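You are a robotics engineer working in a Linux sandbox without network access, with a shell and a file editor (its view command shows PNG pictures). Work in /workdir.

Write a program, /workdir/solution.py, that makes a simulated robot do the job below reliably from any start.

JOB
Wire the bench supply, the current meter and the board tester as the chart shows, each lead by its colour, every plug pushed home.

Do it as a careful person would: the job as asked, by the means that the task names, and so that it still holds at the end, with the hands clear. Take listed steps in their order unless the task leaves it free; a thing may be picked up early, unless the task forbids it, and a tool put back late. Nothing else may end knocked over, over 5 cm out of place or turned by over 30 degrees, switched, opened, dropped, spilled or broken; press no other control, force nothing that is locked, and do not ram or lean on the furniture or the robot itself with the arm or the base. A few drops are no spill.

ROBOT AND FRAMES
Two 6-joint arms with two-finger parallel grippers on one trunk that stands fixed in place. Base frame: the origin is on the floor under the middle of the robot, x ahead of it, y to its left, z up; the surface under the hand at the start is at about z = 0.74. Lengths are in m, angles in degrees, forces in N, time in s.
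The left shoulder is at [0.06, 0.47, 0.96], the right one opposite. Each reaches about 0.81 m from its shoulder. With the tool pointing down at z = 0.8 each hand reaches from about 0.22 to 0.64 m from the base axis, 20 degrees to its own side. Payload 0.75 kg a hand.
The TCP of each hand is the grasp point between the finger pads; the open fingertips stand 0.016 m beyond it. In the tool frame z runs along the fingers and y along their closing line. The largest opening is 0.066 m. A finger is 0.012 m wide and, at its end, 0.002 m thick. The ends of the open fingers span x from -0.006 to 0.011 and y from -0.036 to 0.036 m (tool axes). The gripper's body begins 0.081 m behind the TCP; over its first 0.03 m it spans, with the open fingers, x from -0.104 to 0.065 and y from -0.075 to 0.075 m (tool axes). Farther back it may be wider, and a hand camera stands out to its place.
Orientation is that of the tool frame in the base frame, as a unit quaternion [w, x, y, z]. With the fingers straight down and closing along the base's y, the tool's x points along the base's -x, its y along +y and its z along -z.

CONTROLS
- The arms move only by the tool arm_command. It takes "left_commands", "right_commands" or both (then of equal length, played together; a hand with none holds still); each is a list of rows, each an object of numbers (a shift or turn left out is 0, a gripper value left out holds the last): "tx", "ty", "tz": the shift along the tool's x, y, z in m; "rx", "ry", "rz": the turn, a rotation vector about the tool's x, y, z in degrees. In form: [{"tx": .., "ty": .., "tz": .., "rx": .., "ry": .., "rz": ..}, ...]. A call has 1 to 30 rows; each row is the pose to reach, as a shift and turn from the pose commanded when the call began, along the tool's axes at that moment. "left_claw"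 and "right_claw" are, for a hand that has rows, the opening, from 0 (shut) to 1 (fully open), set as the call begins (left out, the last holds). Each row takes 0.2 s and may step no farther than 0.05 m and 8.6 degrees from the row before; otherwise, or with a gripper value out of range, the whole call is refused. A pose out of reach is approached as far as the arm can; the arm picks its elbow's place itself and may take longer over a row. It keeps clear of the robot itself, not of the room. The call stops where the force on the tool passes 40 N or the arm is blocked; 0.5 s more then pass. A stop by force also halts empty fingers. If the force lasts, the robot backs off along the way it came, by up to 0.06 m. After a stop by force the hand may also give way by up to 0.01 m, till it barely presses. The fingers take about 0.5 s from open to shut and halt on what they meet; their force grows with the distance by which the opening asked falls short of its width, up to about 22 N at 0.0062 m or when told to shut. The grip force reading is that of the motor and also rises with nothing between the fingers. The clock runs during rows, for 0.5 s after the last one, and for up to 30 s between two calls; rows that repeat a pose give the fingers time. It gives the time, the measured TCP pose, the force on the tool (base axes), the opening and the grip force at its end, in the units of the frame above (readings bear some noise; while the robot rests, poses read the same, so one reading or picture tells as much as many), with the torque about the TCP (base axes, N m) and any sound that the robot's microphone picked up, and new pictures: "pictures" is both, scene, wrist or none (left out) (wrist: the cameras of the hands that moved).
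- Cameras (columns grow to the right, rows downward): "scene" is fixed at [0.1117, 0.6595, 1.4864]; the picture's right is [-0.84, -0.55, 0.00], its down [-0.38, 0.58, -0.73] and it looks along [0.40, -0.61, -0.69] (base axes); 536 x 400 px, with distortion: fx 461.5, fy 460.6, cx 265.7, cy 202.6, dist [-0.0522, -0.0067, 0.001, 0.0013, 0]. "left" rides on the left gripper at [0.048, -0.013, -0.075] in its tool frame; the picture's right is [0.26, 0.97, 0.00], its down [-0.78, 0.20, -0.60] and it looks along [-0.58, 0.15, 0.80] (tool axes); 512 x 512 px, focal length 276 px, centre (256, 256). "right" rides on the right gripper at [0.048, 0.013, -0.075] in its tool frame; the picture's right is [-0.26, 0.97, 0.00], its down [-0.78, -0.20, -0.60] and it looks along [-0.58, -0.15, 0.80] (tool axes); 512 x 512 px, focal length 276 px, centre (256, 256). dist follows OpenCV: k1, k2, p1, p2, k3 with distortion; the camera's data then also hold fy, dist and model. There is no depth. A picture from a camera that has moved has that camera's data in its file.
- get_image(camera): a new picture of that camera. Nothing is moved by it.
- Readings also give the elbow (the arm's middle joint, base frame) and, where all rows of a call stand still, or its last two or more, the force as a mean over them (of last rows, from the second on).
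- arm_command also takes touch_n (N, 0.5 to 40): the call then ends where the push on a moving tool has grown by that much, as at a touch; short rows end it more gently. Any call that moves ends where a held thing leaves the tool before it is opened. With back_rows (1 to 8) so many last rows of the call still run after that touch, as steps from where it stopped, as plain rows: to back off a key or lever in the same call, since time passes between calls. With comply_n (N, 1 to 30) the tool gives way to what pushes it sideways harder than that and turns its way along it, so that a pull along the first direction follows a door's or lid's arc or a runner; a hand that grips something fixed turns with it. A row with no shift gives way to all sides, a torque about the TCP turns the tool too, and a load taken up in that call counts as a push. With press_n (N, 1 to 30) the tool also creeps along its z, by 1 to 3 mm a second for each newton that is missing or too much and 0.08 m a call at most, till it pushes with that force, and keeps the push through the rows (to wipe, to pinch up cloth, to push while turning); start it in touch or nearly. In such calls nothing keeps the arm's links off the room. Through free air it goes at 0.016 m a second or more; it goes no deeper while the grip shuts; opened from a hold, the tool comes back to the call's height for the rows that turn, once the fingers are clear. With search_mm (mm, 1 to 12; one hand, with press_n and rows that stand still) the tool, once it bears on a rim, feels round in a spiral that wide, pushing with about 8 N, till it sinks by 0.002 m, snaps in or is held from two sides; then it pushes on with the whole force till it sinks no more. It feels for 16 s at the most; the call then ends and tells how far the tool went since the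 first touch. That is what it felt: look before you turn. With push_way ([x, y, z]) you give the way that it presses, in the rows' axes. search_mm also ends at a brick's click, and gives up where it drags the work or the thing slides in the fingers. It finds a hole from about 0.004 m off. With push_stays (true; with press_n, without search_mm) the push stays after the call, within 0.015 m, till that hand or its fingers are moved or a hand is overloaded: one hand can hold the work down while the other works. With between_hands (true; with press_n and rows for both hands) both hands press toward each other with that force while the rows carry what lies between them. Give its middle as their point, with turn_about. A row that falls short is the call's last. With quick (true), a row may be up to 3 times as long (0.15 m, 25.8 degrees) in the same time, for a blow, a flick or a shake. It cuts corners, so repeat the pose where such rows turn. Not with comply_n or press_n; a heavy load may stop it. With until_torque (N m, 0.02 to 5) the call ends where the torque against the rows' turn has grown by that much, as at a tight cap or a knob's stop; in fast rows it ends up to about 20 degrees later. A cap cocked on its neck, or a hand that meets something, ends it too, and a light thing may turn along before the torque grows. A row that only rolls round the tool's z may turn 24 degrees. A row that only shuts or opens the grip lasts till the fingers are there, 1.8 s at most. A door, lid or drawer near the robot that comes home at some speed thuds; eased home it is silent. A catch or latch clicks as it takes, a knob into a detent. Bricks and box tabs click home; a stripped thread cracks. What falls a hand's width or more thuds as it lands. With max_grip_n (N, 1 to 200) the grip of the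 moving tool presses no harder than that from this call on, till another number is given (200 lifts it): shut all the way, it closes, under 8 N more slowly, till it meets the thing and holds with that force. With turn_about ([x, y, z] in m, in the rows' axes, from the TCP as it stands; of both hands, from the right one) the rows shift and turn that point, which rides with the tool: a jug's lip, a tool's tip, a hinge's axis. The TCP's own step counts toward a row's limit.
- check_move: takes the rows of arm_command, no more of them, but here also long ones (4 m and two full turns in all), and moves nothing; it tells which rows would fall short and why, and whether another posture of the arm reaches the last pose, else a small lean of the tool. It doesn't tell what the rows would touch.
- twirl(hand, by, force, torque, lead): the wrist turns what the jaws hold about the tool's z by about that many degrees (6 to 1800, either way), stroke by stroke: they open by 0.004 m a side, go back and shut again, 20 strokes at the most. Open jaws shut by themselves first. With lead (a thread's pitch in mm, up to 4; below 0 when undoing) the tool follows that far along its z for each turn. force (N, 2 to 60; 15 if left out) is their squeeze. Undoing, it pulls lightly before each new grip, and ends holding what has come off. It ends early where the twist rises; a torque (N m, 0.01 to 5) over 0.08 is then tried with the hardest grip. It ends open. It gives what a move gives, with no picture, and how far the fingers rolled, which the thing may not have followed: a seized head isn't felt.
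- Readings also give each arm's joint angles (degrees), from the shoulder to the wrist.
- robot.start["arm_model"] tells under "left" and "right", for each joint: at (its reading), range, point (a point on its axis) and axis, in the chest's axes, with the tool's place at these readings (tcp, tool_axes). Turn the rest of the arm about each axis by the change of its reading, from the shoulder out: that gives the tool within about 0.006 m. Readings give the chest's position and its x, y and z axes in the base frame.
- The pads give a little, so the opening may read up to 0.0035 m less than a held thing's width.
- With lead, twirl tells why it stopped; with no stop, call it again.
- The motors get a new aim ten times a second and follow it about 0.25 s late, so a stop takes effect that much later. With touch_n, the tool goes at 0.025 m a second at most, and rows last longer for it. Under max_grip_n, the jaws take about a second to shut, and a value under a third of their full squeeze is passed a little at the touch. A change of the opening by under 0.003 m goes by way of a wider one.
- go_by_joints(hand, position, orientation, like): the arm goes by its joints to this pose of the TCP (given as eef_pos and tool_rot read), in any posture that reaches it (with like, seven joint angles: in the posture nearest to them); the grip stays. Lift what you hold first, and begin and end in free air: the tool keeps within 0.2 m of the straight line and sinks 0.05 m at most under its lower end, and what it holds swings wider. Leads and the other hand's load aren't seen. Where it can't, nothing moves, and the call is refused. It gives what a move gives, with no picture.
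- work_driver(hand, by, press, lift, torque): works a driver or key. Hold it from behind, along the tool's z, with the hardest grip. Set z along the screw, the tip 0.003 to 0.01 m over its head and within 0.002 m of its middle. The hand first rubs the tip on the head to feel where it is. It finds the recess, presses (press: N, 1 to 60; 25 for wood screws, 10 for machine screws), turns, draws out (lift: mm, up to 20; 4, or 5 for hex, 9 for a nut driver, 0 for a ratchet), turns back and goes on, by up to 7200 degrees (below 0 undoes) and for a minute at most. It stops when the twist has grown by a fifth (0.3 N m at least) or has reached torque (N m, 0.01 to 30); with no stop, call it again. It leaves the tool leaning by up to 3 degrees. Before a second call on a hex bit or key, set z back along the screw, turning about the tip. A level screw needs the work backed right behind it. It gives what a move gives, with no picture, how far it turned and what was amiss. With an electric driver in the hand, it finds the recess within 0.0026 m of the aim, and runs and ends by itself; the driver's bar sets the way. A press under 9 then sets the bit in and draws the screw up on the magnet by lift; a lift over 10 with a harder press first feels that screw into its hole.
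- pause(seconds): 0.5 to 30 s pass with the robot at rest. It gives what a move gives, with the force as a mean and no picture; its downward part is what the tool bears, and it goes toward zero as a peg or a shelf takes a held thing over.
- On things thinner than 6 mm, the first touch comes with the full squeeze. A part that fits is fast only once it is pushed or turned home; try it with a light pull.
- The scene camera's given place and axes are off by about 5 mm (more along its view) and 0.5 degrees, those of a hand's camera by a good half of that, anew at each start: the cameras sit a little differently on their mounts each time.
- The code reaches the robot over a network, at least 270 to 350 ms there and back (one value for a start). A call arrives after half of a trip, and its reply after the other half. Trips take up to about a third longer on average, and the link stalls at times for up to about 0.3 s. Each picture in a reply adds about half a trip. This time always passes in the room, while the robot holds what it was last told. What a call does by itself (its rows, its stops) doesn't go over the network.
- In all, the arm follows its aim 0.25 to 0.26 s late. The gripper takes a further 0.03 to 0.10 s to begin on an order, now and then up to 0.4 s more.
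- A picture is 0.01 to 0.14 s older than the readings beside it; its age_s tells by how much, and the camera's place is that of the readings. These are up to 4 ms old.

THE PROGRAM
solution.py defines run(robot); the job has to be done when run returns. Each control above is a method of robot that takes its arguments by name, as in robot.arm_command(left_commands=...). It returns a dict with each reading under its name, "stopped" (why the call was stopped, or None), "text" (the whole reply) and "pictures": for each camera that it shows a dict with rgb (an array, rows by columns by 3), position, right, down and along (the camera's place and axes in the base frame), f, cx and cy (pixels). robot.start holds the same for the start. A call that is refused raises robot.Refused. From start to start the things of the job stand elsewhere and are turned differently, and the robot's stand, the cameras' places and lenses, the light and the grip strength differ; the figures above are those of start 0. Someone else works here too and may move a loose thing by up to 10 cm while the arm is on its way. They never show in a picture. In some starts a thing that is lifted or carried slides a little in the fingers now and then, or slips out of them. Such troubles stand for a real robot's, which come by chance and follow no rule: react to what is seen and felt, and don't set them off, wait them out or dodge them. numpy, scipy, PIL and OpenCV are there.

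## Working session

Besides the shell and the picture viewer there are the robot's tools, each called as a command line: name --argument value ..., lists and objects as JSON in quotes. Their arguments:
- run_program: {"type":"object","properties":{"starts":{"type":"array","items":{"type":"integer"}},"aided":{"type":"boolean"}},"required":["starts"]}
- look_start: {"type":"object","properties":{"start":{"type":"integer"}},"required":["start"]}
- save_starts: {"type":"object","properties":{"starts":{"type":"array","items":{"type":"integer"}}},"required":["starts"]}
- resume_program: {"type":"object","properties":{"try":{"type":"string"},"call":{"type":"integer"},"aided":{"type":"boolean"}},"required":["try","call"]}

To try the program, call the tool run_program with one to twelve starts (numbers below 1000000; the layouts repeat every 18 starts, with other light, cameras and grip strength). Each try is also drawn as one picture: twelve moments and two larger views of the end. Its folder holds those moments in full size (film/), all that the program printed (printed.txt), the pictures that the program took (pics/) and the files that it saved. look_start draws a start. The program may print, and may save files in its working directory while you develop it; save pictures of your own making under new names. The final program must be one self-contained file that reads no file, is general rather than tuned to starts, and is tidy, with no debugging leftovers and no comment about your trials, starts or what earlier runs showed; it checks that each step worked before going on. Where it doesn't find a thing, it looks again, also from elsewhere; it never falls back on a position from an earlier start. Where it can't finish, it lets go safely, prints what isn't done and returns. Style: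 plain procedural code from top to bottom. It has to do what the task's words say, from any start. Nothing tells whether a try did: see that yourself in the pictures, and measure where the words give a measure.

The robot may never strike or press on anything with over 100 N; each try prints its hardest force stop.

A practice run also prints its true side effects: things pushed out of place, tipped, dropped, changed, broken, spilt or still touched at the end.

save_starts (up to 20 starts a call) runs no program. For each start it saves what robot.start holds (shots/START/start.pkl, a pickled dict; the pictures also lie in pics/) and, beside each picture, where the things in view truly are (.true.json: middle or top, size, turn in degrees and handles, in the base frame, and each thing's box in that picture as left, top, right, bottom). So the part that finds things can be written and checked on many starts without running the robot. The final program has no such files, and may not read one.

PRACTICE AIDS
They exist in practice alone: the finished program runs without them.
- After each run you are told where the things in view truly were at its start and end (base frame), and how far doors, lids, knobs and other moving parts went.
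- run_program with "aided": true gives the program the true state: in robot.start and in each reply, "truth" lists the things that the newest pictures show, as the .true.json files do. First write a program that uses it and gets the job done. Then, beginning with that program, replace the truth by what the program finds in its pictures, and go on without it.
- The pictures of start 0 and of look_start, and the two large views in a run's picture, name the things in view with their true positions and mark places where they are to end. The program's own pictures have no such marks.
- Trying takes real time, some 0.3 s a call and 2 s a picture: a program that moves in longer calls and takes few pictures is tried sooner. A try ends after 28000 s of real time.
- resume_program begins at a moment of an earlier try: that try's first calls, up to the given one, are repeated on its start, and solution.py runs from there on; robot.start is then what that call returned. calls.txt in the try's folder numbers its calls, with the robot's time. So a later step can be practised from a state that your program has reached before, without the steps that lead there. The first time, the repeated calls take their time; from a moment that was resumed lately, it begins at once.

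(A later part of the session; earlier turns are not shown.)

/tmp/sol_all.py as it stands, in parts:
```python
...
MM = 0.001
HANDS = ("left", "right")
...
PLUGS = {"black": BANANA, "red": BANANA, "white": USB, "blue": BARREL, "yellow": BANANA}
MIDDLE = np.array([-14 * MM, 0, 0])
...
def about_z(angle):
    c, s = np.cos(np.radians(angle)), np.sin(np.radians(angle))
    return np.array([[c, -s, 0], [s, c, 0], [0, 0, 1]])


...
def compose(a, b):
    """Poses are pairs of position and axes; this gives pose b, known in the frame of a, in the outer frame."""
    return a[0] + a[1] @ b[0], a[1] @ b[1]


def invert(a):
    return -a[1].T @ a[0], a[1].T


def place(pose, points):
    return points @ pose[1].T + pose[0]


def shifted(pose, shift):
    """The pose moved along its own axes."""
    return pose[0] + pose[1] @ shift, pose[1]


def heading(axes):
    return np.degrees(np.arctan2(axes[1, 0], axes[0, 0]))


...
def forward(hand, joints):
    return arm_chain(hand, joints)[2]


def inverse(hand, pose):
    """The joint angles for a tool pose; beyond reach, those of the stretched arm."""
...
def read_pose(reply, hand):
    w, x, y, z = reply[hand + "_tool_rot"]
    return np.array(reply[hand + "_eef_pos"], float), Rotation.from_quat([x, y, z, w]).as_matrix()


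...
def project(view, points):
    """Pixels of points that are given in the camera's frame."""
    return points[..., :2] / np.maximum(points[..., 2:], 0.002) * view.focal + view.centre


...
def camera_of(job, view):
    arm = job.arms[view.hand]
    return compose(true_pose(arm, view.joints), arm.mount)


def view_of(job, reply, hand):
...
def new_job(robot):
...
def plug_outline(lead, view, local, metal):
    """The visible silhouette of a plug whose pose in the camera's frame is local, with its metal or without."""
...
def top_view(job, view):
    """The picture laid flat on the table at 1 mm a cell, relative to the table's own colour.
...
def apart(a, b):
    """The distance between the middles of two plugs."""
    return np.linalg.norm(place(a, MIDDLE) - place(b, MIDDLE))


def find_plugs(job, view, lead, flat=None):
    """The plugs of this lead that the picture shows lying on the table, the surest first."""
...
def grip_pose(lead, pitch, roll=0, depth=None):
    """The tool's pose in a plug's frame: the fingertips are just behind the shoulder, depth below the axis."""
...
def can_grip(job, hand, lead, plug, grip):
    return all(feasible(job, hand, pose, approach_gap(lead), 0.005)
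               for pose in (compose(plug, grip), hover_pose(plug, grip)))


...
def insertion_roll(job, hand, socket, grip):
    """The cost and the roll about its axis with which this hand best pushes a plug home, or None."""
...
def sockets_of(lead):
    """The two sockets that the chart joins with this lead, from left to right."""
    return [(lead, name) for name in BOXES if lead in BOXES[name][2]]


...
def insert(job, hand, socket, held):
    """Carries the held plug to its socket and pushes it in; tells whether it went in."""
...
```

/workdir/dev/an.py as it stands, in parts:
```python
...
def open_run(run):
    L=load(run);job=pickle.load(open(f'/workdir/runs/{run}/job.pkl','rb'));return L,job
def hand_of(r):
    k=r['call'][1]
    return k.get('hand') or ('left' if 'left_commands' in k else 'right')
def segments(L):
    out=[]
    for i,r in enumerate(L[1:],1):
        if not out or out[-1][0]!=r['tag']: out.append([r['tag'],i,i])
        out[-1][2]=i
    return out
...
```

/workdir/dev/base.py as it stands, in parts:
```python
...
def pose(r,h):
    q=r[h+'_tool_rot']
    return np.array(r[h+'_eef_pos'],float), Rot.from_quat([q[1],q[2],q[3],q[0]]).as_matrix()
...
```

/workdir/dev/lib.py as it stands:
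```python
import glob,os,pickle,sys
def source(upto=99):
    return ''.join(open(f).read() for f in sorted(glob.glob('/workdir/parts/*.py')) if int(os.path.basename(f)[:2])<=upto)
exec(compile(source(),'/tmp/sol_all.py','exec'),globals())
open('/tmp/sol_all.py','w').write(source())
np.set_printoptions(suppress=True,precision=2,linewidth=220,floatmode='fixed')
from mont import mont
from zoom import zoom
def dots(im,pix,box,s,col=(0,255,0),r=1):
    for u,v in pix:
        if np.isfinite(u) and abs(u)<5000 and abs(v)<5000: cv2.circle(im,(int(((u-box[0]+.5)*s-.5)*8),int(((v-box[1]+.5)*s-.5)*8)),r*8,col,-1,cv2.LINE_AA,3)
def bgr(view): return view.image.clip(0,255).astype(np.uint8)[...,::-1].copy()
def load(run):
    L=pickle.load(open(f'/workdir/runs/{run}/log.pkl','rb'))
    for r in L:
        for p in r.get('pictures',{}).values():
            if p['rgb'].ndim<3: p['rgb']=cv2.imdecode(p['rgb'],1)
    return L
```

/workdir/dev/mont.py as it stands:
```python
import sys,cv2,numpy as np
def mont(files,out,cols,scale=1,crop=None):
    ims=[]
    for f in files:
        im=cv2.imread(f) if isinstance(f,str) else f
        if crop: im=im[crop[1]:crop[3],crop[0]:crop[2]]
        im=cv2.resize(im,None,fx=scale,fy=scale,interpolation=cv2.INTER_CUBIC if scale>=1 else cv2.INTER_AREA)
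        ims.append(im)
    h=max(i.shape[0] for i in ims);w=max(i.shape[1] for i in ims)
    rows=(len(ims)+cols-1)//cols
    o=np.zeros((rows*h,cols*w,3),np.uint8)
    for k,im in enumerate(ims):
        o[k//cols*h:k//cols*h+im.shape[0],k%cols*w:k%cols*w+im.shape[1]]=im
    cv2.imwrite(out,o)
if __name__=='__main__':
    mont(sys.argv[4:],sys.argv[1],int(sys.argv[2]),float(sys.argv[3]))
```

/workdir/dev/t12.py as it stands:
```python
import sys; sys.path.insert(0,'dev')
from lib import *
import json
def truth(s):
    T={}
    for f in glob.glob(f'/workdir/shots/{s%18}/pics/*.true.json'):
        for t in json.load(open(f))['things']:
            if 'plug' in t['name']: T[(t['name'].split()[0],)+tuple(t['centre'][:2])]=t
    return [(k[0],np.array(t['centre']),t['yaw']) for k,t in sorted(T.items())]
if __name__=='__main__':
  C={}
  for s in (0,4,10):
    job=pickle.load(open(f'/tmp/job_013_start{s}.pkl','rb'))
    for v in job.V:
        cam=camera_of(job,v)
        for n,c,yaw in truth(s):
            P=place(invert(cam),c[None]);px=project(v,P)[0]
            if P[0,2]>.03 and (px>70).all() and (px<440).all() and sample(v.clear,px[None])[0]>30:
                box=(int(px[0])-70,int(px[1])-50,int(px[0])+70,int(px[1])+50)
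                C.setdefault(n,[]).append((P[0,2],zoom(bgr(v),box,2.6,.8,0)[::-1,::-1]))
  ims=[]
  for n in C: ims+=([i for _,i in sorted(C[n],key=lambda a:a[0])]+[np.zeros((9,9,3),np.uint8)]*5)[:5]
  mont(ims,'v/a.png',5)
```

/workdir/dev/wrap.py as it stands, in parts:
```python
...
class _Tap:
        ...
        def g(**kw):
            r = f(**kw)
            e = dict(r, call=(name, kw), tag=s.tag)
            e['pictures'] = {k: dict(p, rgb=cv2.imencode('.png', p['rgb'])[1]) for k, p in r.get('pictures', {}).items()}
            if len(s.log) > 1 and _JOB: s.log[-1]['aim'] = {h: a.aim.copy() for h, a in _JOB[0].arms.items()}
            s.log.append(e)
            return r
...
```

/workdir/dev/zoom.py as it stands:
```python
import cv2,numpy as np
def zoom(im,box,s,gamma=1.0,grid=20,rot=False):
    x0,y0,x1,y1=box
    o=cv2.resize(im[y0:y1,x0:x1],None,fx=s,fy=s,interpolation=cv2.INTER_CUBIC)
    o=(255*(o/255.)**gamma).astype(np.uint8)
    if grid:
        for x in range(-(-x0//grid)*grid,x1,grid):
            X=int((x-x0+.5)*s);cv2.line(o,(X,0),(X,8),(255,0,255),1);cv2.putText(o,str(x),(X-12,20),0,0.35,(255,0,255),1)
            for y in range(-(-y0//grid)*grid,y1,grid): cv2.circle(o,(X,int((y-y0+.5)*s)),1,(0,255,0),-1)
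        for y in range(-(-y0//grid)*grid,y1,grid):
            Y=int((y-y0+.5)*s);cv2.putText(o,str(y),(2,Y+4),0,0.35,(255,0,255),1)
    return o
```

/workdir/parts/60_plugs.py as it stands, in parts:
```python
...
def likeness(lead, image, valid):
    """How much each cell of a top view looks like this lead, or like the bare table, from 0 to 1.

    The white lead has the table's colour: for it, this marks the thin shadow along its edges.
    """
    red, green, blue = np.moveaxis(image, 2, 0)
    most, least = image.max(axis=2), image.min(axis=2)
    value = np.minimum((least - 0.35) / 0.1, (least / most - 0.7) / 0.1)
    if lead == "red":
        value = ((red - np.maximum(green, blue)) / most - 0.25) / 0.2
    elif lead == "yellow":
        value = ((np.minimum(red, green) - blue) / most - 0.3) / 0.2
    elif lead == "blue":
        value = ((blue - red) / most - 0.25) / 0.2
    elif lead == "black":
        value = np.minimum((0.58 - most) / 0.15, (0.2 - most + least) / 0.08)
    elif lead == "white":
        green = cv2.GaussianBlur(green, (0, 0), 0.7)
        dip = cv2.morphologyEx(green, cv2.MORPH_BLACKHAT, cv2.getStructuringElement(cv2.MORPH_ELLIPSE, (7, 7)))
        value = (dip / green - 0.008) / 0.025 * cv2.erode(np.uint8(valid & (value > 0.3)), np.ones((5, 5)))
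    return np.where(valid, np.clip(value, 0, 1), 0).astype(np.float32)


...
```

View /workdir/v/a.png

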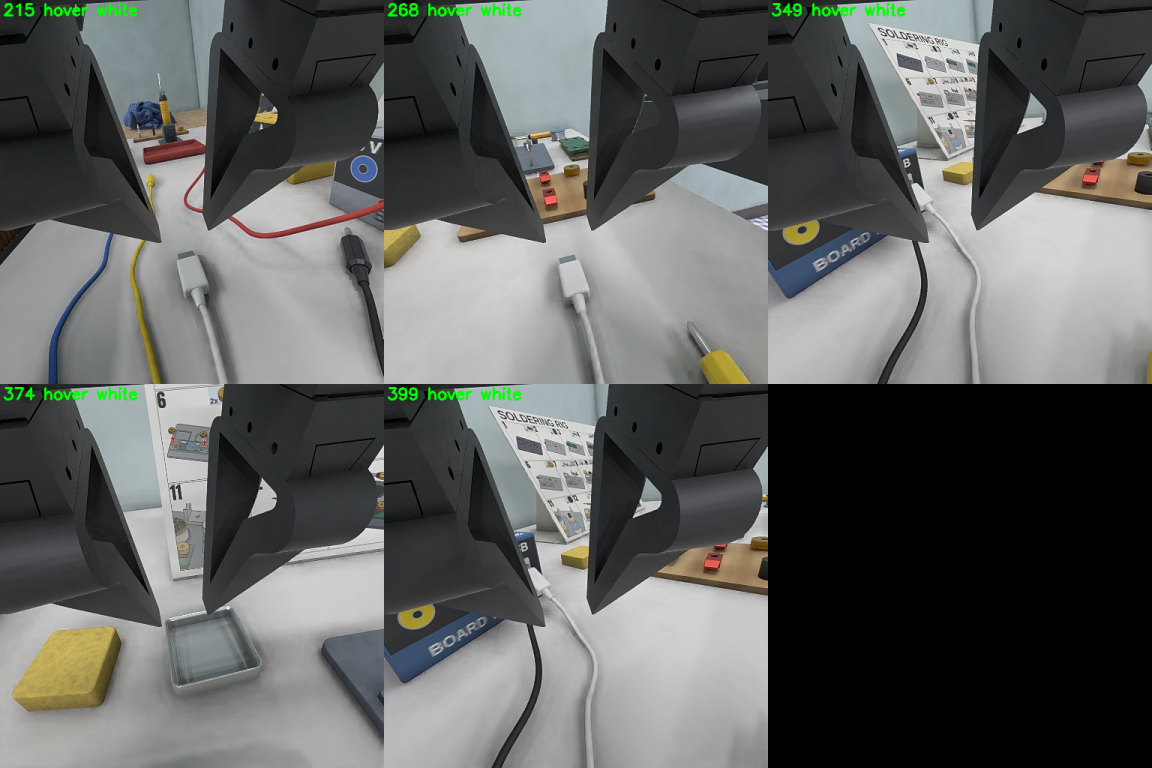

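```bash
cd /workdir && cat > dev/t28.py <<'E'
from an import *
L,job=open_run('014_start0')
ks={}
for i,r in enumerate(L):
    for k in r: ks.setdefault(k,[]).append(i)
print({k:(len(v),v[:6]) for k,v in ks.items() if len(v)<len(L)-20})
print(L[84]['text'][:900])
print([i for i,r in enumerate(L) if any(w in r.get('text','').lower() for w in ('click','thud','sound','heard'))])
E
python3 dev/t28.py; tail -25 runs/014_start0/printed.txt | cut -c1-300; cat shots/0/pics/000_scene.true.json | python3 -c "
import json,sys
d=json.load(sys.stdin);print(d.keys())
for t in d['things'][:3]:print(t)"
```

```text
{'arm_model': (1, [0]), 'left_mean force': (294, [2, 4, 5, 6, 7, 8]), 'right_mean force': (294, [2, 4, 5, 6, 7, 8]), "left joints allow a turn about the tool's z of": (322, [2, 5, 6, 7, 8, 9]), "right joints allow a turn about the tool's z of": (277, [4, 16, 17, 18, 19, 20]), 'heard': (7, [81, 164, 204, 436, 511, 554]), 'stops so far': (459, [146, 147, 148, 149, 150, 151]), 'stopped in row 2 (left hand)': (3, [146, 168, 561])}
time_s: 237.6
left_eef_pos: [0.2723, 0.3847, 0.9807]
left_tool_rot: [-0.019, -0.021, 1.0, 0.006]
left_ft_force: [0.7, 0.2, 1.0]
left_wrist_torque: [0.04, 0.0, 0.01]
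left_finger_gap: 0.066
left_gripper_force: 0.1
left_joint angles: [21.7, -21.0, 0.0, 126.7, 0.2, 76.6, 23.9]
left_elbow: [0.0128, 0.4884, 1.2623]
right_eef_pos: [0.4738, -0.1731, 0.7977]
right_tool_rot: [0.211, -0.002, 0.978, -0.004]
right_ft_force: [-25.4, -3.7, 3.5]
right_wrist_torque: [0.13, -0.01, 0.21]
right_finger_gap: 0.0112
right_gripper_force: 22.1
right_joint angles: [42.0, 34.2, 0.0, 96.4, -29.4, 34.8, 63.9]
right_elbow: [0.221, -0.3235, 1.1759]
right joints allow a turn about the tool's z of: [110.0, -240.0]
chest position: [-0.0004, 0.0003, 0.96]
chest axes: [[1.0, 0.0, 0.0004], [0.0, 1.0, -0.0001], [-0.0004, 0.0001, 1.0]]
[81, 164, 204, 436, 511, 554, 592]
  grip [-1.4  0.7  0.1] 10.8
  held 58 1.0 [ 0.4 -0.   0.2] [ 0.3 -0.6 -0.3]
  held 57 1.0 [-0.1 -0.   0. ] [ 0.1 -0.1 -0.2]
  push 15.4
('yellow', 'tester') [ 479. -137.  747.] -24 ('right', 30, 0)
  low 135 0.89 [0.2 0.4 0.4]
  grip [-0.4  0.2  0.1] 11.6
  held 63 0.86 [0.5 0.2 0.2] [ 0.5 -0.1  0.2]
  held 63 0.83 [ 0.  -0.1  0. ] [ 0.5 -0.6 -0.1]
  push -1.5
  seat 0.82 117 0.77 [-0.1 -0.   0. ] [16.6  0.1 -0.3]
('blue', 'supply') [ 252. -131.  747.] -96 ('left', 30, 0)
  low 135 0.66 [ 0.1 -0.1 -2.4]
  grip [ 0.3  1.5 -0.9] 11.2
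  held 66 0.96 [ 0.3  0.2 -0.9] [ 1.1 -1.   0.5]
  held 67 0.93 [ 0.2  0.1 -0.1] [ 0.4 -1.1 -0.1]
  push -2.4
  seat 0.88 120 0.73 [ 0.1 -0.5  0.1] [-14.6  -0.1  -0.2]
('blue', 'meter') [296. 234. 747.] 81 ('left', 30, 0)
  low 135 0.65 [-0.1  0.1 -0.9]
  grip [ 0.1 -0.5 -0.3] 11.1
  held 63 0.97 [ 0.8  0.1 -0.6] [ 0.7  0.1 -0.1]
  held 62 0.88 [-0.6  0.   0.2] [-0.2  0.7  0.4]
  push -2.6
  seat 0.89 119 0.69 [-0.1 -0.3  0.1] [-9.3  0.2 -0.5]
dict_keys(['time_s', 'things'])
{'name': 'yellow patch lead', 'centre': [0.312, 0.059, 0.742], 'corners': [[0.326, 0.268, 0.746], [0.326, 0.268, 0.746], [0.298, -0.149, 0.746], [0.298, -0.149, 0.746]], 'top_z': 0.746, 'box': [287, 209, 381, 324]}
{'name': 'yellow patch plug', 'centre': [0.327, 0.293, 0.746], 'size': [0.012, 0.012, 0.054], 'yaw': -4.0, 'tilt': 90, 'foot_top_z': [0.74, 0.752], 'box': [269, 323, 289, 346]}
{'name': 'yellow patch plug', 'centre': [0.297, -0.174, 0.746], 'size': [0.012, 0.012, 0.054], 'yaw': -4.0, 'tilt': 90, 'foot_top_z': [0.74, 0.752]}
```

```bash
cd /workdir && cat > dev/t28.py <<'E'
from an import *
L,job=open_run('014_start0')
for i,r in enumerate(L):
    if 'heard' in r or r.get('stopped'): print(i,r['tag'],r.get('heard'),'|',r.get('stopped'),'|',r.get('stops so far'),r.get('stopped in row 2 (left hand)'))
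print([l for l in L[81]['text'].split('\n') if 'heard' in l or 'mean' in l])
E
python3 dev/t28.py; python3 dev/an.py 014_start0 151 171 | cut -c1-150; python3 dev/an.py 014_start0 430 440 505 514 550 556 | cut -c1-150
```

```text
81 push snap | None | None None
146 push None | stopped in row 2 (left hand): the arm was blocked; the commanded pose is now the measured one | 1 the arm was blocked; the commanded pose is now the measured one
164 again snap | None | 1 None
168 again None | stopped in row 2 (left hand): the arm was blocked; the commanded pose is now the measured one | 2 the arm was blocked; the commanded pose is now the measured one
204 push snap | None | 2 None
436 push snap | None | 2 None
511 push snap | None | 2 None
554 push snap | None | 2 None
561 push None | stopped in row 2 (left hand): the arm was blocked; the commanded pose is now the measured one | 3 the arm was blocked; the commanded pose is now the measured one
592 push snap | None | 3 None
['heard: snap']
('red', 'supply') left [ 52.0  43.0  75.0 -32.0  50.0  73.0]
151 [-25.8   0.1  42.9] rot [0.0 0.0 0.0] lead [ 0.1 -0.3  0.0 -0.4 -0.3  0.2] F [ 1.0 -3.0  2.0] gap 20.0 
152 [-22.6   0.9   6.8] rot [ 0.3 -0.1 -0.3] lead [-0.2 -0.2 -1.0 -0.0 -0.1  0.1] F [-6.0  7.0  4.0] gap 20.0 
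153 [-20.6  -0.6   6.4] rot [ 0.1 -0.2 -0.3] lead [-0.2 -0.4 -0.9 -0.1  0.0  0.3] F [-7.0 10.0  2.0] gap 20.0 
154 [-21.1  -0.4   5.9] rot [-0.0 -0.1 -0.0] lead [-0.2 -2.1  0.1 -0.2 -0.1 -0.0] F [  9.0 -11.0  -5.0] gap 20.0 
155 [-21.3   1.0   5.2] rot [ 0.3 -0.0  0.1] lead [-0.2 -2.3  0.1 -0.0 -0.3 -0.1] F [ 7.0 -8.0 -5.0] gap 20.0 
156 [-21.1  -0.5   7.0] rot [-0.1  0.1  0.1] lead [ 0.1 -2.4 -0.4 -0.5 -0.3  0.2] F [ 1.0 -0.0 -5.0] gap 20.0 
157 [-20.9  -0.4   7.5] rot [-0.0  0.1 -0.0] lead [ 0.1 -2.3 -0.4 -0.5 -0.3  0.4] F [ 7.0 -7.0 -2.0] gap 11.1 
158 [-20.7  -0.3   7.7] rot [-0.0  0.1 -0.0] lead [-0.2 -0.2 -1.0  0.3  0.2 -0.5] F [-7.0  8.0  5.0] gap 11.1 
159 [-20.7  -0.6   7.9] rot [-0.2  0.4  0.3] lead [-1.1 -0.3 -0.8 -0.3 -0.0 -0.3] F [-11.0  10.0   4.0] gap 11.1 
160 [-20.6  -0.7   7.9] rot [-0.2  0.4  0.1] lead [-2.1 -0.3 -0.8 -0.6 -0.1  0.1] F [-12.0   7.0   6.0] gap 11.1 
161 [-20.8  -1.3   7.8] rot [-0.5  0.4  0.5] lead [-3.2 -0.4 -0.8 -0.8 -0.0 -0.3] F [-12.0   4.0   4.0] gap 11.1 
162 [-20.1  -0.9   7.8] rot [-0.1  0.4 -0.1] lead [-4.3 -0.6 -0.7 -1.1 -0.1  0.6] F [-12.0   0.0   2.0] gap 11.1 
163 [-19.0  -1.0   7.8] rot [-0.2  0.4 -0.2] lead [-4.8 -0.6 -0.6 -1.5 -0.1  0.9] F [-14.0   2.0   2.0] gap 11.1 
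164 [-17.9  -0.8   7.9] rot [-0.2  0.2 -0.3] lead [-5.2 -0.5 -0.9 -1.3  0.2  0.9] F [-12.0  -2.0   1.0] gap 11.1 
165 [-16.8  -1.0   7.7] rot [-0.2  0.1 -0.2] lead [-5.5 -0.6 -0.8 -1.4  0.2  0.9] F [-16.0   0.0   1.0] gap 11.1 
166 [-16.8  -1.1   7.8] rot [-0.3  0.1 -0.1] lead [-5.9 -0.4 -1.2 -1.4  0.5  0.7] F [-18.0   1.0   3.0] gap 11.1 
167 [-16.7  -1.4   7.7] rot [-0.5  0.2  0.1] lead [-7.0 -0.5 -1.2 -1.5  0.6  0.5] F [-22.0   3.0   4.0] gap 11.1 
168 [-16.7  -0.3   7.5] rot [-0.4  0.3  0.0] lead [0.0 0.0 0.0 0.0 0.0 0.0] F [-1.0  0.0  2.0] gap 11.1 stopped in row 2 (left hand): the arm was bloc
169 [-16.6  -0.2   7.7] rot [-0.4  0.4  0.2] lead [ 0.0 -0.0  0.1 -0.2 -0.2 -0.0] F [-1.0  1.0  7.0] gap 11.1 
170 [-17.7   0.9   3.3] rot [-0.1  0.6  0.2] lead [ 0.0 -0.4  0.0 -0.1 -0.1 -0.1] F [1.0 0.0 3.0] gap 23.2 
171 [-28.5   1.9  39.4] rot [0.0 1.0 0.3] lead [ 0.1 -2.2 -0.2 -0.1  0.3 -0.0] F [  8.0 -11.0  -5.0] gap 23.2 
('yellow', 'meter') left [ 39.0  30.0 107.0 -43.0  27.0  77.0]
430 [-23.2  -0.2  12.7] rot [0.0 0.0 0.0] lead [-0.7 -0.2 -1.1 -0.2  0.1 -0.2] F [-10.0   5.0   4.0] gap 10.7 
431 [-22.1  -0.2  12.8] rot [-0.0  0.2  0.1] lead [-1.1 -0.3 -1.0 -0.8  0.1  0.2] F [-12.0   6.0   5.0] gap 10.7 
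432 [-21.0  -0.4  13.0] rot [0.1 0.3 0.1] lead [-1.3 -0.3 -0.9 -1.2 -0.1  0.6] F [-14.0   7.0   6.0] gap 10.7 
433 [-20.5  -0.4  13.0] rot [ 0.4  0.3 -0.1] lead [-1.6 -0.3 -1.0 -1.3 -0.3  0.9] F [-16.0   6.0   5.0] gap 10.7 
434 [-19.2  -0.7  12.6] rot [ 0.1 -0.1  0.4] lead [-2.2 -0.5 -1.0 -0.3 -0.3 -0.5] F [-13.0   3.0   5.0] gap 10.7 
435 [-18.2  -0.5  12.6] rot [ 0.1 -0.3  0.3] lead [-2.4 -0.4 -1.3  0.4 -0.0 -1.4] F [-14.0   4.0   6.0] gap 10.7 
436 [-16.5  -0.2  12.8] rot [ 0.1  0.3 -0.4] lead [-2.4 -0.5 -1.1 -1.0  0.1  0.7] F [-16.0   6.0   3.0] gap 10.7 
437 [-16.1  -0.4  12.8] rot [ 0.1  0.3 -0.1] lead [-2.5 -0.4 -1.3 -1.0  0.1  0.4] F [-18.0   5.0   5.0] gap 10.7 
438 [-16.1  -0.5  12.7] rot [ 0.1  0.3 -0.1] lead [-3.0 -0.4 -1.5 -1.1  0.2  0.5] F [-20.0   4.0   6.0] gap 10.7 
439 [-16.0  -0.6  12.5] rot [0.2 0.3 0.3] lead [-3.8 -0.5 -1.4 -1.2 -0.2  0.2] F [-22.0   4.0   6.0] gap 10.7 
440 [-15.7  -1.0  12.6] rot [0.2 0.3 0.3] lead [-4.5 -0.7 -1.3 -1.5 -0.3  0.4] F [-23.0   1.0   5.0] gap 10.7 
('yellow', 'tester') right [ 48.0  38.0  92.0 -38.0  37.0  75.0]
505 [-21.2   0.6  12.0] rot [0.0 0.0 0.0] lead [-1.5 -0.7 -0.1 -1.3 -0.1  1.0] F [-10.0  -5.0   3.0] gap 11.6 
506 [-20.7   0.7  11.9] rot [ 0.1 -0.1 -0.1] lead [-1.4 -0.5 -0.4 -1.1  0.1  0.5] F [-8.0 -4.0  5.0] gap 11.6 
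507 [-20.6   0.4  11.9] rot [-0.1 -0.4  0.1] lead [-2.2 -0.5 -0.6 -0.7  0.0  0.3] F [-11.0  -5.0   5.0] gap 11.6 
508 [-20.1   0.4  11.9] rot [-0.0 -0.4  0.1] lead [-3.0 -0.6 -0.7 -0.7  0.2  0.3] F [-15.0  -6.0   4.0] gap 11.6 
509 [-19.4   0.6  12.1] rot [ 0.1 -0.1 -0.1] lead [-3.6 -0.6 -0.6 -1.2  0.1  0.5] F [-16.0  -4.0   3.0] gap 11.6 
510 [-17.3   0.5  12.0] rot [-0.2 -0.1  0.2] lead [-4.0 -0.9 -0.3 -1.5 -0.1  1.2] F [-15.0  -2.0   2.0] gap 11.6 
511 [-15.8   0.2  12.0] rot [-0.0 -0.2  0.0] lead [-3.7 -0.7 -0.5 -1.3  0.1  0.8] F [-15.0  -4.0   3.0] gap 11.6 
512 [-14.7   0.5  12.3] rot [ 0.0 -0.1  0.0] lead [-3.8 -0.7 -0.5 -1.6 -0.0  1.0] F [-16.0  -3.0   2.0] gap 11.6 
513 [-14.6   0.6  12.2] rot [ 0.0 -0.1 -0.1] lead [-4.2 -0.7 -0.6 -1.7 -0.1  0.7] F [-17.0  -3.0   4.0] gap 11.6 
514 [-14.5   0.6  12.2] rot [ 0.1 -0.1 -0.2] lead [-5.1 -0.7 -0.6 -1.8 -0.1  0.7] F [-21.0  -3.0   5.0] gap 11.6 
('blue', 'supply') left [ 48.0  40.0  85.0 -32.0  40.0  72.0]
550 [-18.7  -0.3  14.1] rot [0.0 0.0 0.0] lead [-1.3 -0.3 -1.0 -0.4 -0.4 -0.2] F [-11.0   6.0   5.0] gap 11.1 
551 [-18.1  -0.4  13.9] rot [-0.2  0.1  0.1] lead [-1.6 -0.3 -1.1 -0.7 -0.3 -0.0] F [-16.0  10.0   6.0] gap 11.1 
552 [-17.6  -0.5  13.9] rot [-0.2  0.0  0.3] lead [-2.2 -0.4 -1.0 -0.6 -0.5 -0.4] F [-16.0   9.0   6.0] gap 11.1 
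553 [-17.2  -0.8  13.9] rot [-0.3 -0.0  0.2] lead [-2.9 -0.4 -1.1 -0.7 -0.5 -0.3] F [-17.0   9.0   6.0] gap 11.1 
554 [-13.7  -0.5  13.7] rot [-0.7 -0.1 -0.0] lead [-3.3 -0.6 -0.9 -1.0  0.1  0.2] F [-11.0   1.0   4.0] gap 11.1 
555 [-13.3  -0.6  13.3] rot [-0.1 -0.2  0.1] lead [-2.5 -0.3 -1.2 -0.3 -0.2 -0.7] F [-20.0  11.0   8.0] gap 11.1 
556 [-13.2  -0.7  13.3] rot [-0.2  0.1 -0.0] lead [-3.2 -0.4 -1.2 -0.9 -0.3 -0.1] F [-19.0   7.0   5.0] gap 11.1 
```

```bash
cd /workdir
cat >> dev/t12.py <<'E'
SHIFT=np.array([(0,0),(0,-100),(50,0),(50,0),(50,50)]+[(0,-50)]*12+[(0,50)])*MM
def plugs_of(s,lead):
    T=sorted([t for t in truth(s) if t[0]==lead],key=lambda t:-t[1][1])
    return [shifted((c,about_z(y+90*sg)),[(38-PLUGS[lead][0][0][0])/2*MM,0,0]) for (n,c,y),sg in zip(T,(1,-1))]
def bench(job,s):
    job.boxes={n:(np.array([.490+SHIFT[s,0],y+SHIFT[s,1],.784]),np.eye(3)) for n,y in (('meter',.255),('supply',.04),('tester',-.175))};job.filled=set()
E
cat > dev/t19.py <<'E'
import sys; sys.path.insert(0,'dev')
from lib import *
from t12 import *
S0=pickle.load(open('shots/0/start.pkl','rb'));job=new_job(SimpleNamespace(start=S0))
for s in range(18):
    bench(job,s);out=[]
    for lead in PLUGS:
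        for sock,plug in zip(sockets_of(lead),plugs_of(s,lead)):
            O=[]
            for hand in HANDS:
                for pitch in (30,35,25,40,20,15,10):
                    ins=insertion_roll(job,hand,sock,grip_pose(lead,pitch))
                    for roll in sorted(range(-36,37,3),key=abs):
                        if can_grip(job,hand,lead,plug,grip_pose(lead,pitch,roll)): O.append((ins is None,abs(roll),abs(pitch-30),hand[0],pitch,roll));break
            b=min(O,default=None)
            if b is None or b[0] or b[1]>9: out.append(f'{lead[:3]}-{sock[1][:3]}(d{(job.boxes["meter"][0][0]-place(plug,MIDDLE)[0])/MM:.0f} y{plug[0][1]:.2f} h{heading(plug[1]):.0f}):{b and (b[0],)+b[3:]}')
    print(s,' '.join(out))
E
python3 dev/t19.py
```

```text
0 bla-sup(d34 y0.10 h84):(False, 'l', 25, -21)
1 
2 bla-sup(d28 y0.16 h85):(False, 'l', 20, -27)
3 
4 red-met(d37 y0.41 h76):(False, 'l', 30, -15)
5 yel-met(d265 y0.17 h97):(False, 'l', 30, 18)
6 red-met(d-45 y0.37 h77):(True, 'l', 10, 0) red-sup(d32 y0.02 h-103):(False, 'l', 20, 30)
7 bla-sup(d34 y0.01 h80):(False, 'r', 30, -21)
8 bla-sup(d49 y0.11 h93):(False, 'l', 25, -12) bla-tes(d33 y-0.25 h-87):(True, 'r', 15, 24)
9 
10 yel-met(d282 y0.35 h90):(False, 'l', 20, 27) yel-tes(d280 y-0.14 h-90):(False, 'r', 20, -27)
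11 bla-sup(d41 y0.03 h86):(False, 'r', 25, -15) yel-met(d248 y0.17 h87):(False, 'l', 20, 12) yel-tes(d273 y-0.31 h-93):(False, 'r', 20, -24)
12 bla-tes(d19 y-0.19 h-83):(False, 'r', 40, 27) whi-sup(d35 y0.02 h84):(False, 'r', 20, -21)
13 yel-tes(d271 y-0.27 h-94):(False, 'r', 20, -21)
14 red-sup(d42 y-0.15 h-82):(False, 'r', 30, 12)
15 
16 bla-sup(d38 y0.18 h91):(False, 'l', 25, -21) bla-tes(d30 y-0.19 h-89):(False, 'r', 35, 24)
17 
```

```bash
cd /workdir && cat > dev/t29.py <<'E'
from an import *
L,job=open_run('015_start0')
for t,a,b in segments(L):
    if t in('rows1','rows3','same','rows5'):
        print(t)
        for i in range(a,min(b+1,a+11)):
            r=L[i];q=inverse('right',read_pose(r,'right'));A=r['aim']['right']
            print(i,q-A,(forward('right',q)[0]-forward('right',A)[0])/MM)
E
python3 dev/t29.py
```

```text
rows1
17 [-0.02  0.40  0.31  0.22 -0.05 -0.03] [-2.05 -1.78 -4.65]
18 [0.05 0.39 0.36 0.12 0.04 0.07] [-2.53 -1.94 -4.85]
19 [0.14 0.47 0.31 0.04 0.15 0.15] [-2.70 -1.70 -5.15]
20 [0.18 0.47 0.31 0.04 0.15 0.15] [-2.88 -1.46 -5.15]
21 [ 0.12  0.43  0.33  0.33 -0.00 -0.27] [-3.05 -1.22 -5.15]
22 [ 0.15  0.44  0.32  0.34 -0.01 -0.29] [-3.13 -0.98 -5.15]
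23 [ 0.12  0.45  0.29  0.13  0.06 -0.20] [-2.60 -1.34 -4.95]
24 [ 0.16  0.47  0.26  0.14  0.07 -0.21] [-2.68 -1.00 -4.95]
25 [ 0.20  0.47  0.26  0.14  0.07 -0.21] [-2.85 -0.76 -4.95]
26 [ 0.09  0.52  0.24  0.32  0.07 -0.62] [-2.63 -1.32 -5.35]
27 [ 0.12  0.52  0.22  0.35  0.09 -0.67] [-2.70 -1.08 -5.25]
rows5
31 [ 0.09  0.50  0.16  0.15  0.23 -0.02] [-2.06 -1.52 -4.71]
32 [ 0.08  0.52  0.14  0.16  0.13 -0.04] [-1.91 -1.18 -4.68]
33 [ 0.11  0.56  0.10  0.12  0.16 -0.01] [-1.85 -0.94 -4.74]
34 [ 0.12  0.54  0.15  0.25  0.13 -0.25] [-2.29 -0.99 -5.00]
35 [ 0.10  0.55  0.14  0.26  0.03 -0.27] [-2.13 -0.65 -4.97]
36 [ 0.10  0.55  0.14  0.26 -0.07 -0.27] [-2.07 -0.31 -4.93]
37 [ 0.07  0.59  0.13  0.24 -0.21 -0.26] [-1.82 -0.07 -5.10]
38 [ 0.07  0.58  0.17  0.21 -0.33 -0.23] [-1.86  0.18 -5.16]
39 [ 0.12  0.55  0.21  0.26 -0.02 -0.09] [-2.50 -0.78 -5.33]
40 [ 0.10  0.56  0.19  0.26 -0.12 -0.11] [-2.34 -0.44 -5.30]
41 [ 0.10  0.56  0.19  0.26 -0.22 -0.11] [-2.28 -0.10 -5.27]
rows3
59 [ 0.01  0.69  0.29  0.29 -0.04 -0.49] [-2.62 -1.89 -6.68]
60 [ 0.01  0.71  0.34  0.47  0.11 -0.69] [-3.28 -2.56 -7.29]
61 [ 0.02  0.71  0.42  0.50  0.14 -0.71] [-3.73 -2.92 -7.70]
62 [ 0.12  0.67  0.49 -0.12  0.22  0.09] [-3.49 -3.18 -7.31]
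63 [ 0.12  0.68  0.55 -0.09  0.24  0.06] [-3.84 -3.55 -7.72]
64 [ 0.03  0.69  0.66 -0.02 -0.01  0.10] [-3.90 -3.71 -8.34]
65 [ 0.03  0.69  0.72  0.03  0.00 -0.07] [-4.25 -3.97 -8.65]
66 [ 0.03  0.70  0.74  0.09  0.05 -0.14] [-4.50 -4.23 -8.97]
67 [ 0.04  0.74  0.58  0.19 -0.01 -0.24] [-3.95 -3.19 -8.49]
68 [ 0.05  0.76  0.51  0.33  0.10 -0.39] [-4.00 -3.15 -8.51]
69 [ 0.04  0.71  0.41  0.60  0.21 -0.58] [-3.95 -2.91 -7.93]
same
73 [ 0.06  0.66  0.62 -0.07  0.16  0.08] [-3.80 -3.78 -7.99]
74 [ 0.05  0.66  0.56 -0.01  0.20  0.01] [-3.60 -3.68 -7.79]
75 [0.07 0.69 0.49 0.02 0.27 0.10] [-3.50 -3.48 -7.69]
76 [0.07 0.70 0.45 0.05 0.29 0.06] [-3.40 -3.38 -7.59]
```

```bash
cd /workdir && cp -r parts /tmp/parts_014 && cat > dev/t30.py <<'E'
"""white detector on all logged views"""
from an import *
from t12 import *
import time
def views():
    for s in (0,4,10):
        job=pickle.load(open(f'/tmp/job_013_start{s}.pkl','rb'));job.filled=set()
        G=compose(job.boxes['supply'],invert((np.r_[np.array([.490,.04])+SHIFT[s],.784],np.eye(3))))
        for k,v in enumerate(job.V): yield (s,k),job,v,[compose(G,p) for p in plugs_of(s,'white')]
    L,job=open_run('014_start0');job.filled=set()
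    G=compose(job.boxes['supply'],invert((np.array([.490,.04,.784]),np.eye(3))));T=[compose(G,p) for p in plugs_of(0,'white')]
    for i,r in enumerate(L):
        if i>25 and r.get('pictures') and r['tag'].split()[0] in('survey','hover','pick') and i<403:
            yield ('14',i),job,view_of(job,r,hand_of(r)),(T if i<272 else T[:1])
def show(v,job,pose,lead='white'):
    cam=camera_of(job,v);loc=compose(invert(cam),pose);px=project(v,place(loc,MIDDLE[None]))[0];h=int(35*v.focal/loc[0][2]/1000)+10
    box=(int(px[0])-h,int(px[1])-h,int(px[0])+h,int(px[1])+h);s=100/h;im=zoom(bgr(v),box,s,.8,0)
    dots(im,project(v,place(loc,plug_outline(lead,v,loc,True)[::3,:3])),box,s);return im[::-1,::-1].copy()
if __name__=='__main__':
    good,bad,miss=[],[],[];t=time.time();n=0
    for key,job,v,T in views():
        flat=top_view(job,v);F=find_plugs(job,v,'white',flat);n+=1;hit=set()
        for p in F:
            d,i=min((apart(p.pose,q),i) for i,q in enumerate(T));ok=d<.006 and p.pose[1][:,0]@T[i][1][:,0]>.97
            (good if ok else bad).append((p.sureness,key,show(v,job,p.pose),p))
            if ok:hit.add(i)
        for i,q in enumerate(T):
            cell=np.round((place(q,np.array([[-45,0,0],[-14,-12,0],[-14,12,0],[12,0,0]])*MM)[:,:2]-flat[2])/MM).astype(int)
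            if i not in hit and (cell>0).all() and (cell<flat[1].shape).all() and flat[1][cell[:,0],cell[:,1]].all(): miss.append((0,key,show(v,job,q)))
    print(n,(time.time()-t)/n,len(good),len(bad),len(miss));good.sort(key=lambda a:a[0]);bad.sort(key=lambda a:-a[0])
    print('good',np.array([g[0] for g in good]));print('bad',[(round(b[0],2),b[1]) for b in bad[:12]]);print('miss',[m[1] for m in miss])
    blank=[np.zeros((200,200,3),np.uint8)]*6
    mont(sum([([a[2] for a in X]+blank)[:6] for X in (good,bad,miss)],[]),'v/a.png',6)
E
python3 dev/t30.py
```

```text
Traceback (most recent call last):
  File "/workdir/dev/t30.py", line 29, in <module>
    if i not in hit and (cell>0).all() and (cell<flat[1].shape).all() and flat[1][cell[:,0],cell[:,1]].all(): miss.append((0,key,show(v,job,q)))
                                                                                                                                 ~~~~^^^^^^^^^
  File "/workdir/dev/t30.py", line 17, in show
    box=(int(px[0])-h,int(px[1])-h,int(px[0])+h,int(px[1])+h);s=100/h;im=zoom(bgr(v),box,s,.8,0)
                                                                         ~~~~^^^^^^^^^^^^^^^^^^^
  File "/workdir/dev/zoom.py", line 4, in zoom
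    o=cv2.resize(im[y0:y1,x0:x1],None,fx=s,fy=s,interpolation=cv2.INTER_CUBIC)
cv2.error: OpenCV(4.12.0) /io/opencv/modules/imgproc/src/resize.cpp:4208: error: (-215:Assertion failed) !ssize.empty() in function 'resize'
```

View /workdir/v/a.png

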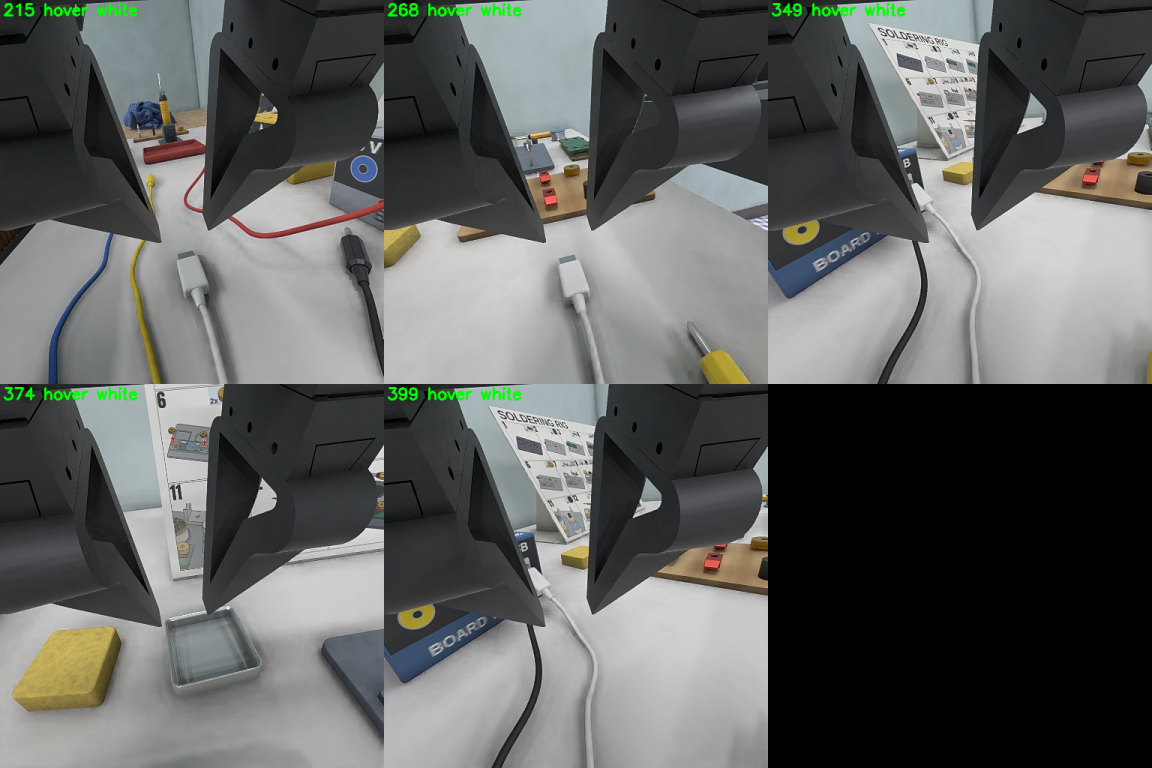

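```bash
cd /workdir && python3 - <<'E'
s=open('dev/t30.py').read()
s=s.replace("im=zoom(bgr(v),box,s,.8,0)","im=cv2.warpAffine(bgr(v),np.array([[s,0,(.5-box[0])*s-.5],[0,s,(.5-box[1])*s-.5]]),(200,200),flags=cv2.INTER_CUBIC)")
open('dev/t30.py','w').write(s)
E
python3 dev/t30.py
```

```text
221 0.16504314366508932 59 31 20
good [0.56 0.56 0.57 0.59 0.59 0.59 0.60 0.61 0.62 0.62 0.64 0.65 0.66 0.66 0.67 0.69 0.69 0.70 0.70 0.71 0.71 0.71 0.73 0.74 0.75 0.77 0.77 0.79 0.80 0.81 0.82 0.82 0.83 0.83 0.84 0.85 0.85 0.85 0.86 0.86 0.86 0.86 0.87
 0.87 0.88 0.88 0.90 0.90 0.91 0.92 0.92 0.93 0.93 0.94 0.94 0.94 0.95 0.96 0.99]
bad [(0.93, ('14', 362)), (0.92, ('14', 387)), (0.92, ('14', 337)), (0.9, ('14', 341)), (0.89, ('14', 366)), (0.89, ('14', 391)), (0.86, ('14', 330)), (0.82, ('14', 367)), (0.8, ('14', 392)), (0.8, ('14', 342)), (0.79, ('14', 380)), (0.74, ('14', 371))]
miss [(0, 14), ('14', 215), ('14', 230), ('14', 245), ('14', 260), ('14', 330), ('14', 337), ('14', 342), ('14', 345), ('14', 346), ('14', 355), ('14', 362), ('14', 367), ('14', 370), ('14', 371), ('14', 380), ('14', 387), ('14', 392), ('14', 395), ('14', 396)]
```

View /workdir/v/a.png

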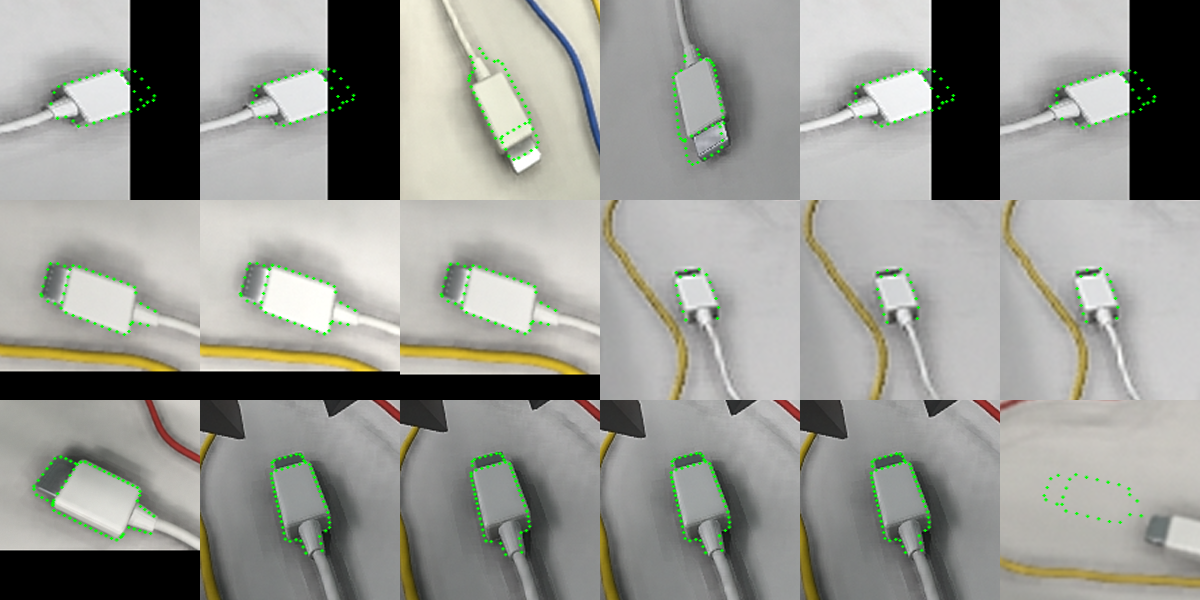

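```bash
cd /workdir && python3 - <<'E'
s=open('dev/t30.py').read()
s=s.replace("    for i,r in enumerate(L):\n        if i>25","    T2=[find_plugs(job,view_of(job,L[362],hand_of(L[362])),'white')[0].pose]\n    for i,r in enumerate(L):\n        if i>25").replace("else T[:1])","else T2)")
open('dev/t30.py','w').write(s)
s=open('parts/60_plugs.py').read()
s=s.replace("""        value = (dip / green - 0.008) / 0.025 * cv2.erode(np.uint8(valid & (value > 0.3)), np.ones((5, 5)))""",
"""        plain = cv2.erode(np.uint8(valid & (least > 0.2) & (least > 0.73 * most)), np.ones((5, 5)))
        value = (dip / green - 0.008) / 0.025 * plain""")
open('parts/60_plugs.py','w').write(s)
E
python3 dev/t30.py
```

```text
221 0.18237894261045154 81 16 0
good [0.56 0.57 0.59 0.59 0.59 0.60 0.61 0.62 0.62 0.64 0.65 0.66 0.67 0.67 0.68 0.68 0.69 0.69 0.70 0.70 0.71 0.72 0.73 0.73 0.74 0.74 0.75 0.77 0.79 0.79 0.79 0.80 0.80 0.80 0.81 0.82 0.82 0.82 0.83 0.84 0.84 0.84 0.85
 0.85 0.86 0.86 0.86 0.86 0.86 0.86 0.87 0.87 0.88 0.88 0.89 0.90 0.90 0.90 0.91 0.91 0.92 0.92 0.92 0.92 0.93 0.93 0.93 0.93 0.94 0.94 0.94 0.94 0.95 0.95 0.95 0.95 0.95 0.96 0.96 0.98 0.99]
bad [(0.72, (4, 40)), (0.68, ('14', 395)), (0.68, (0, 17)), (0.68, (4, 37)), (0.66, (4, 37)), (0.65, (4, 37)), (0.64, (4, 37)), (0.64, (4, 40)), (0.62, ('14', 32)), (0.62, (4, 40)), (0.62, (0, 17)), (0.62, ('14', 359))]
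miss []
```

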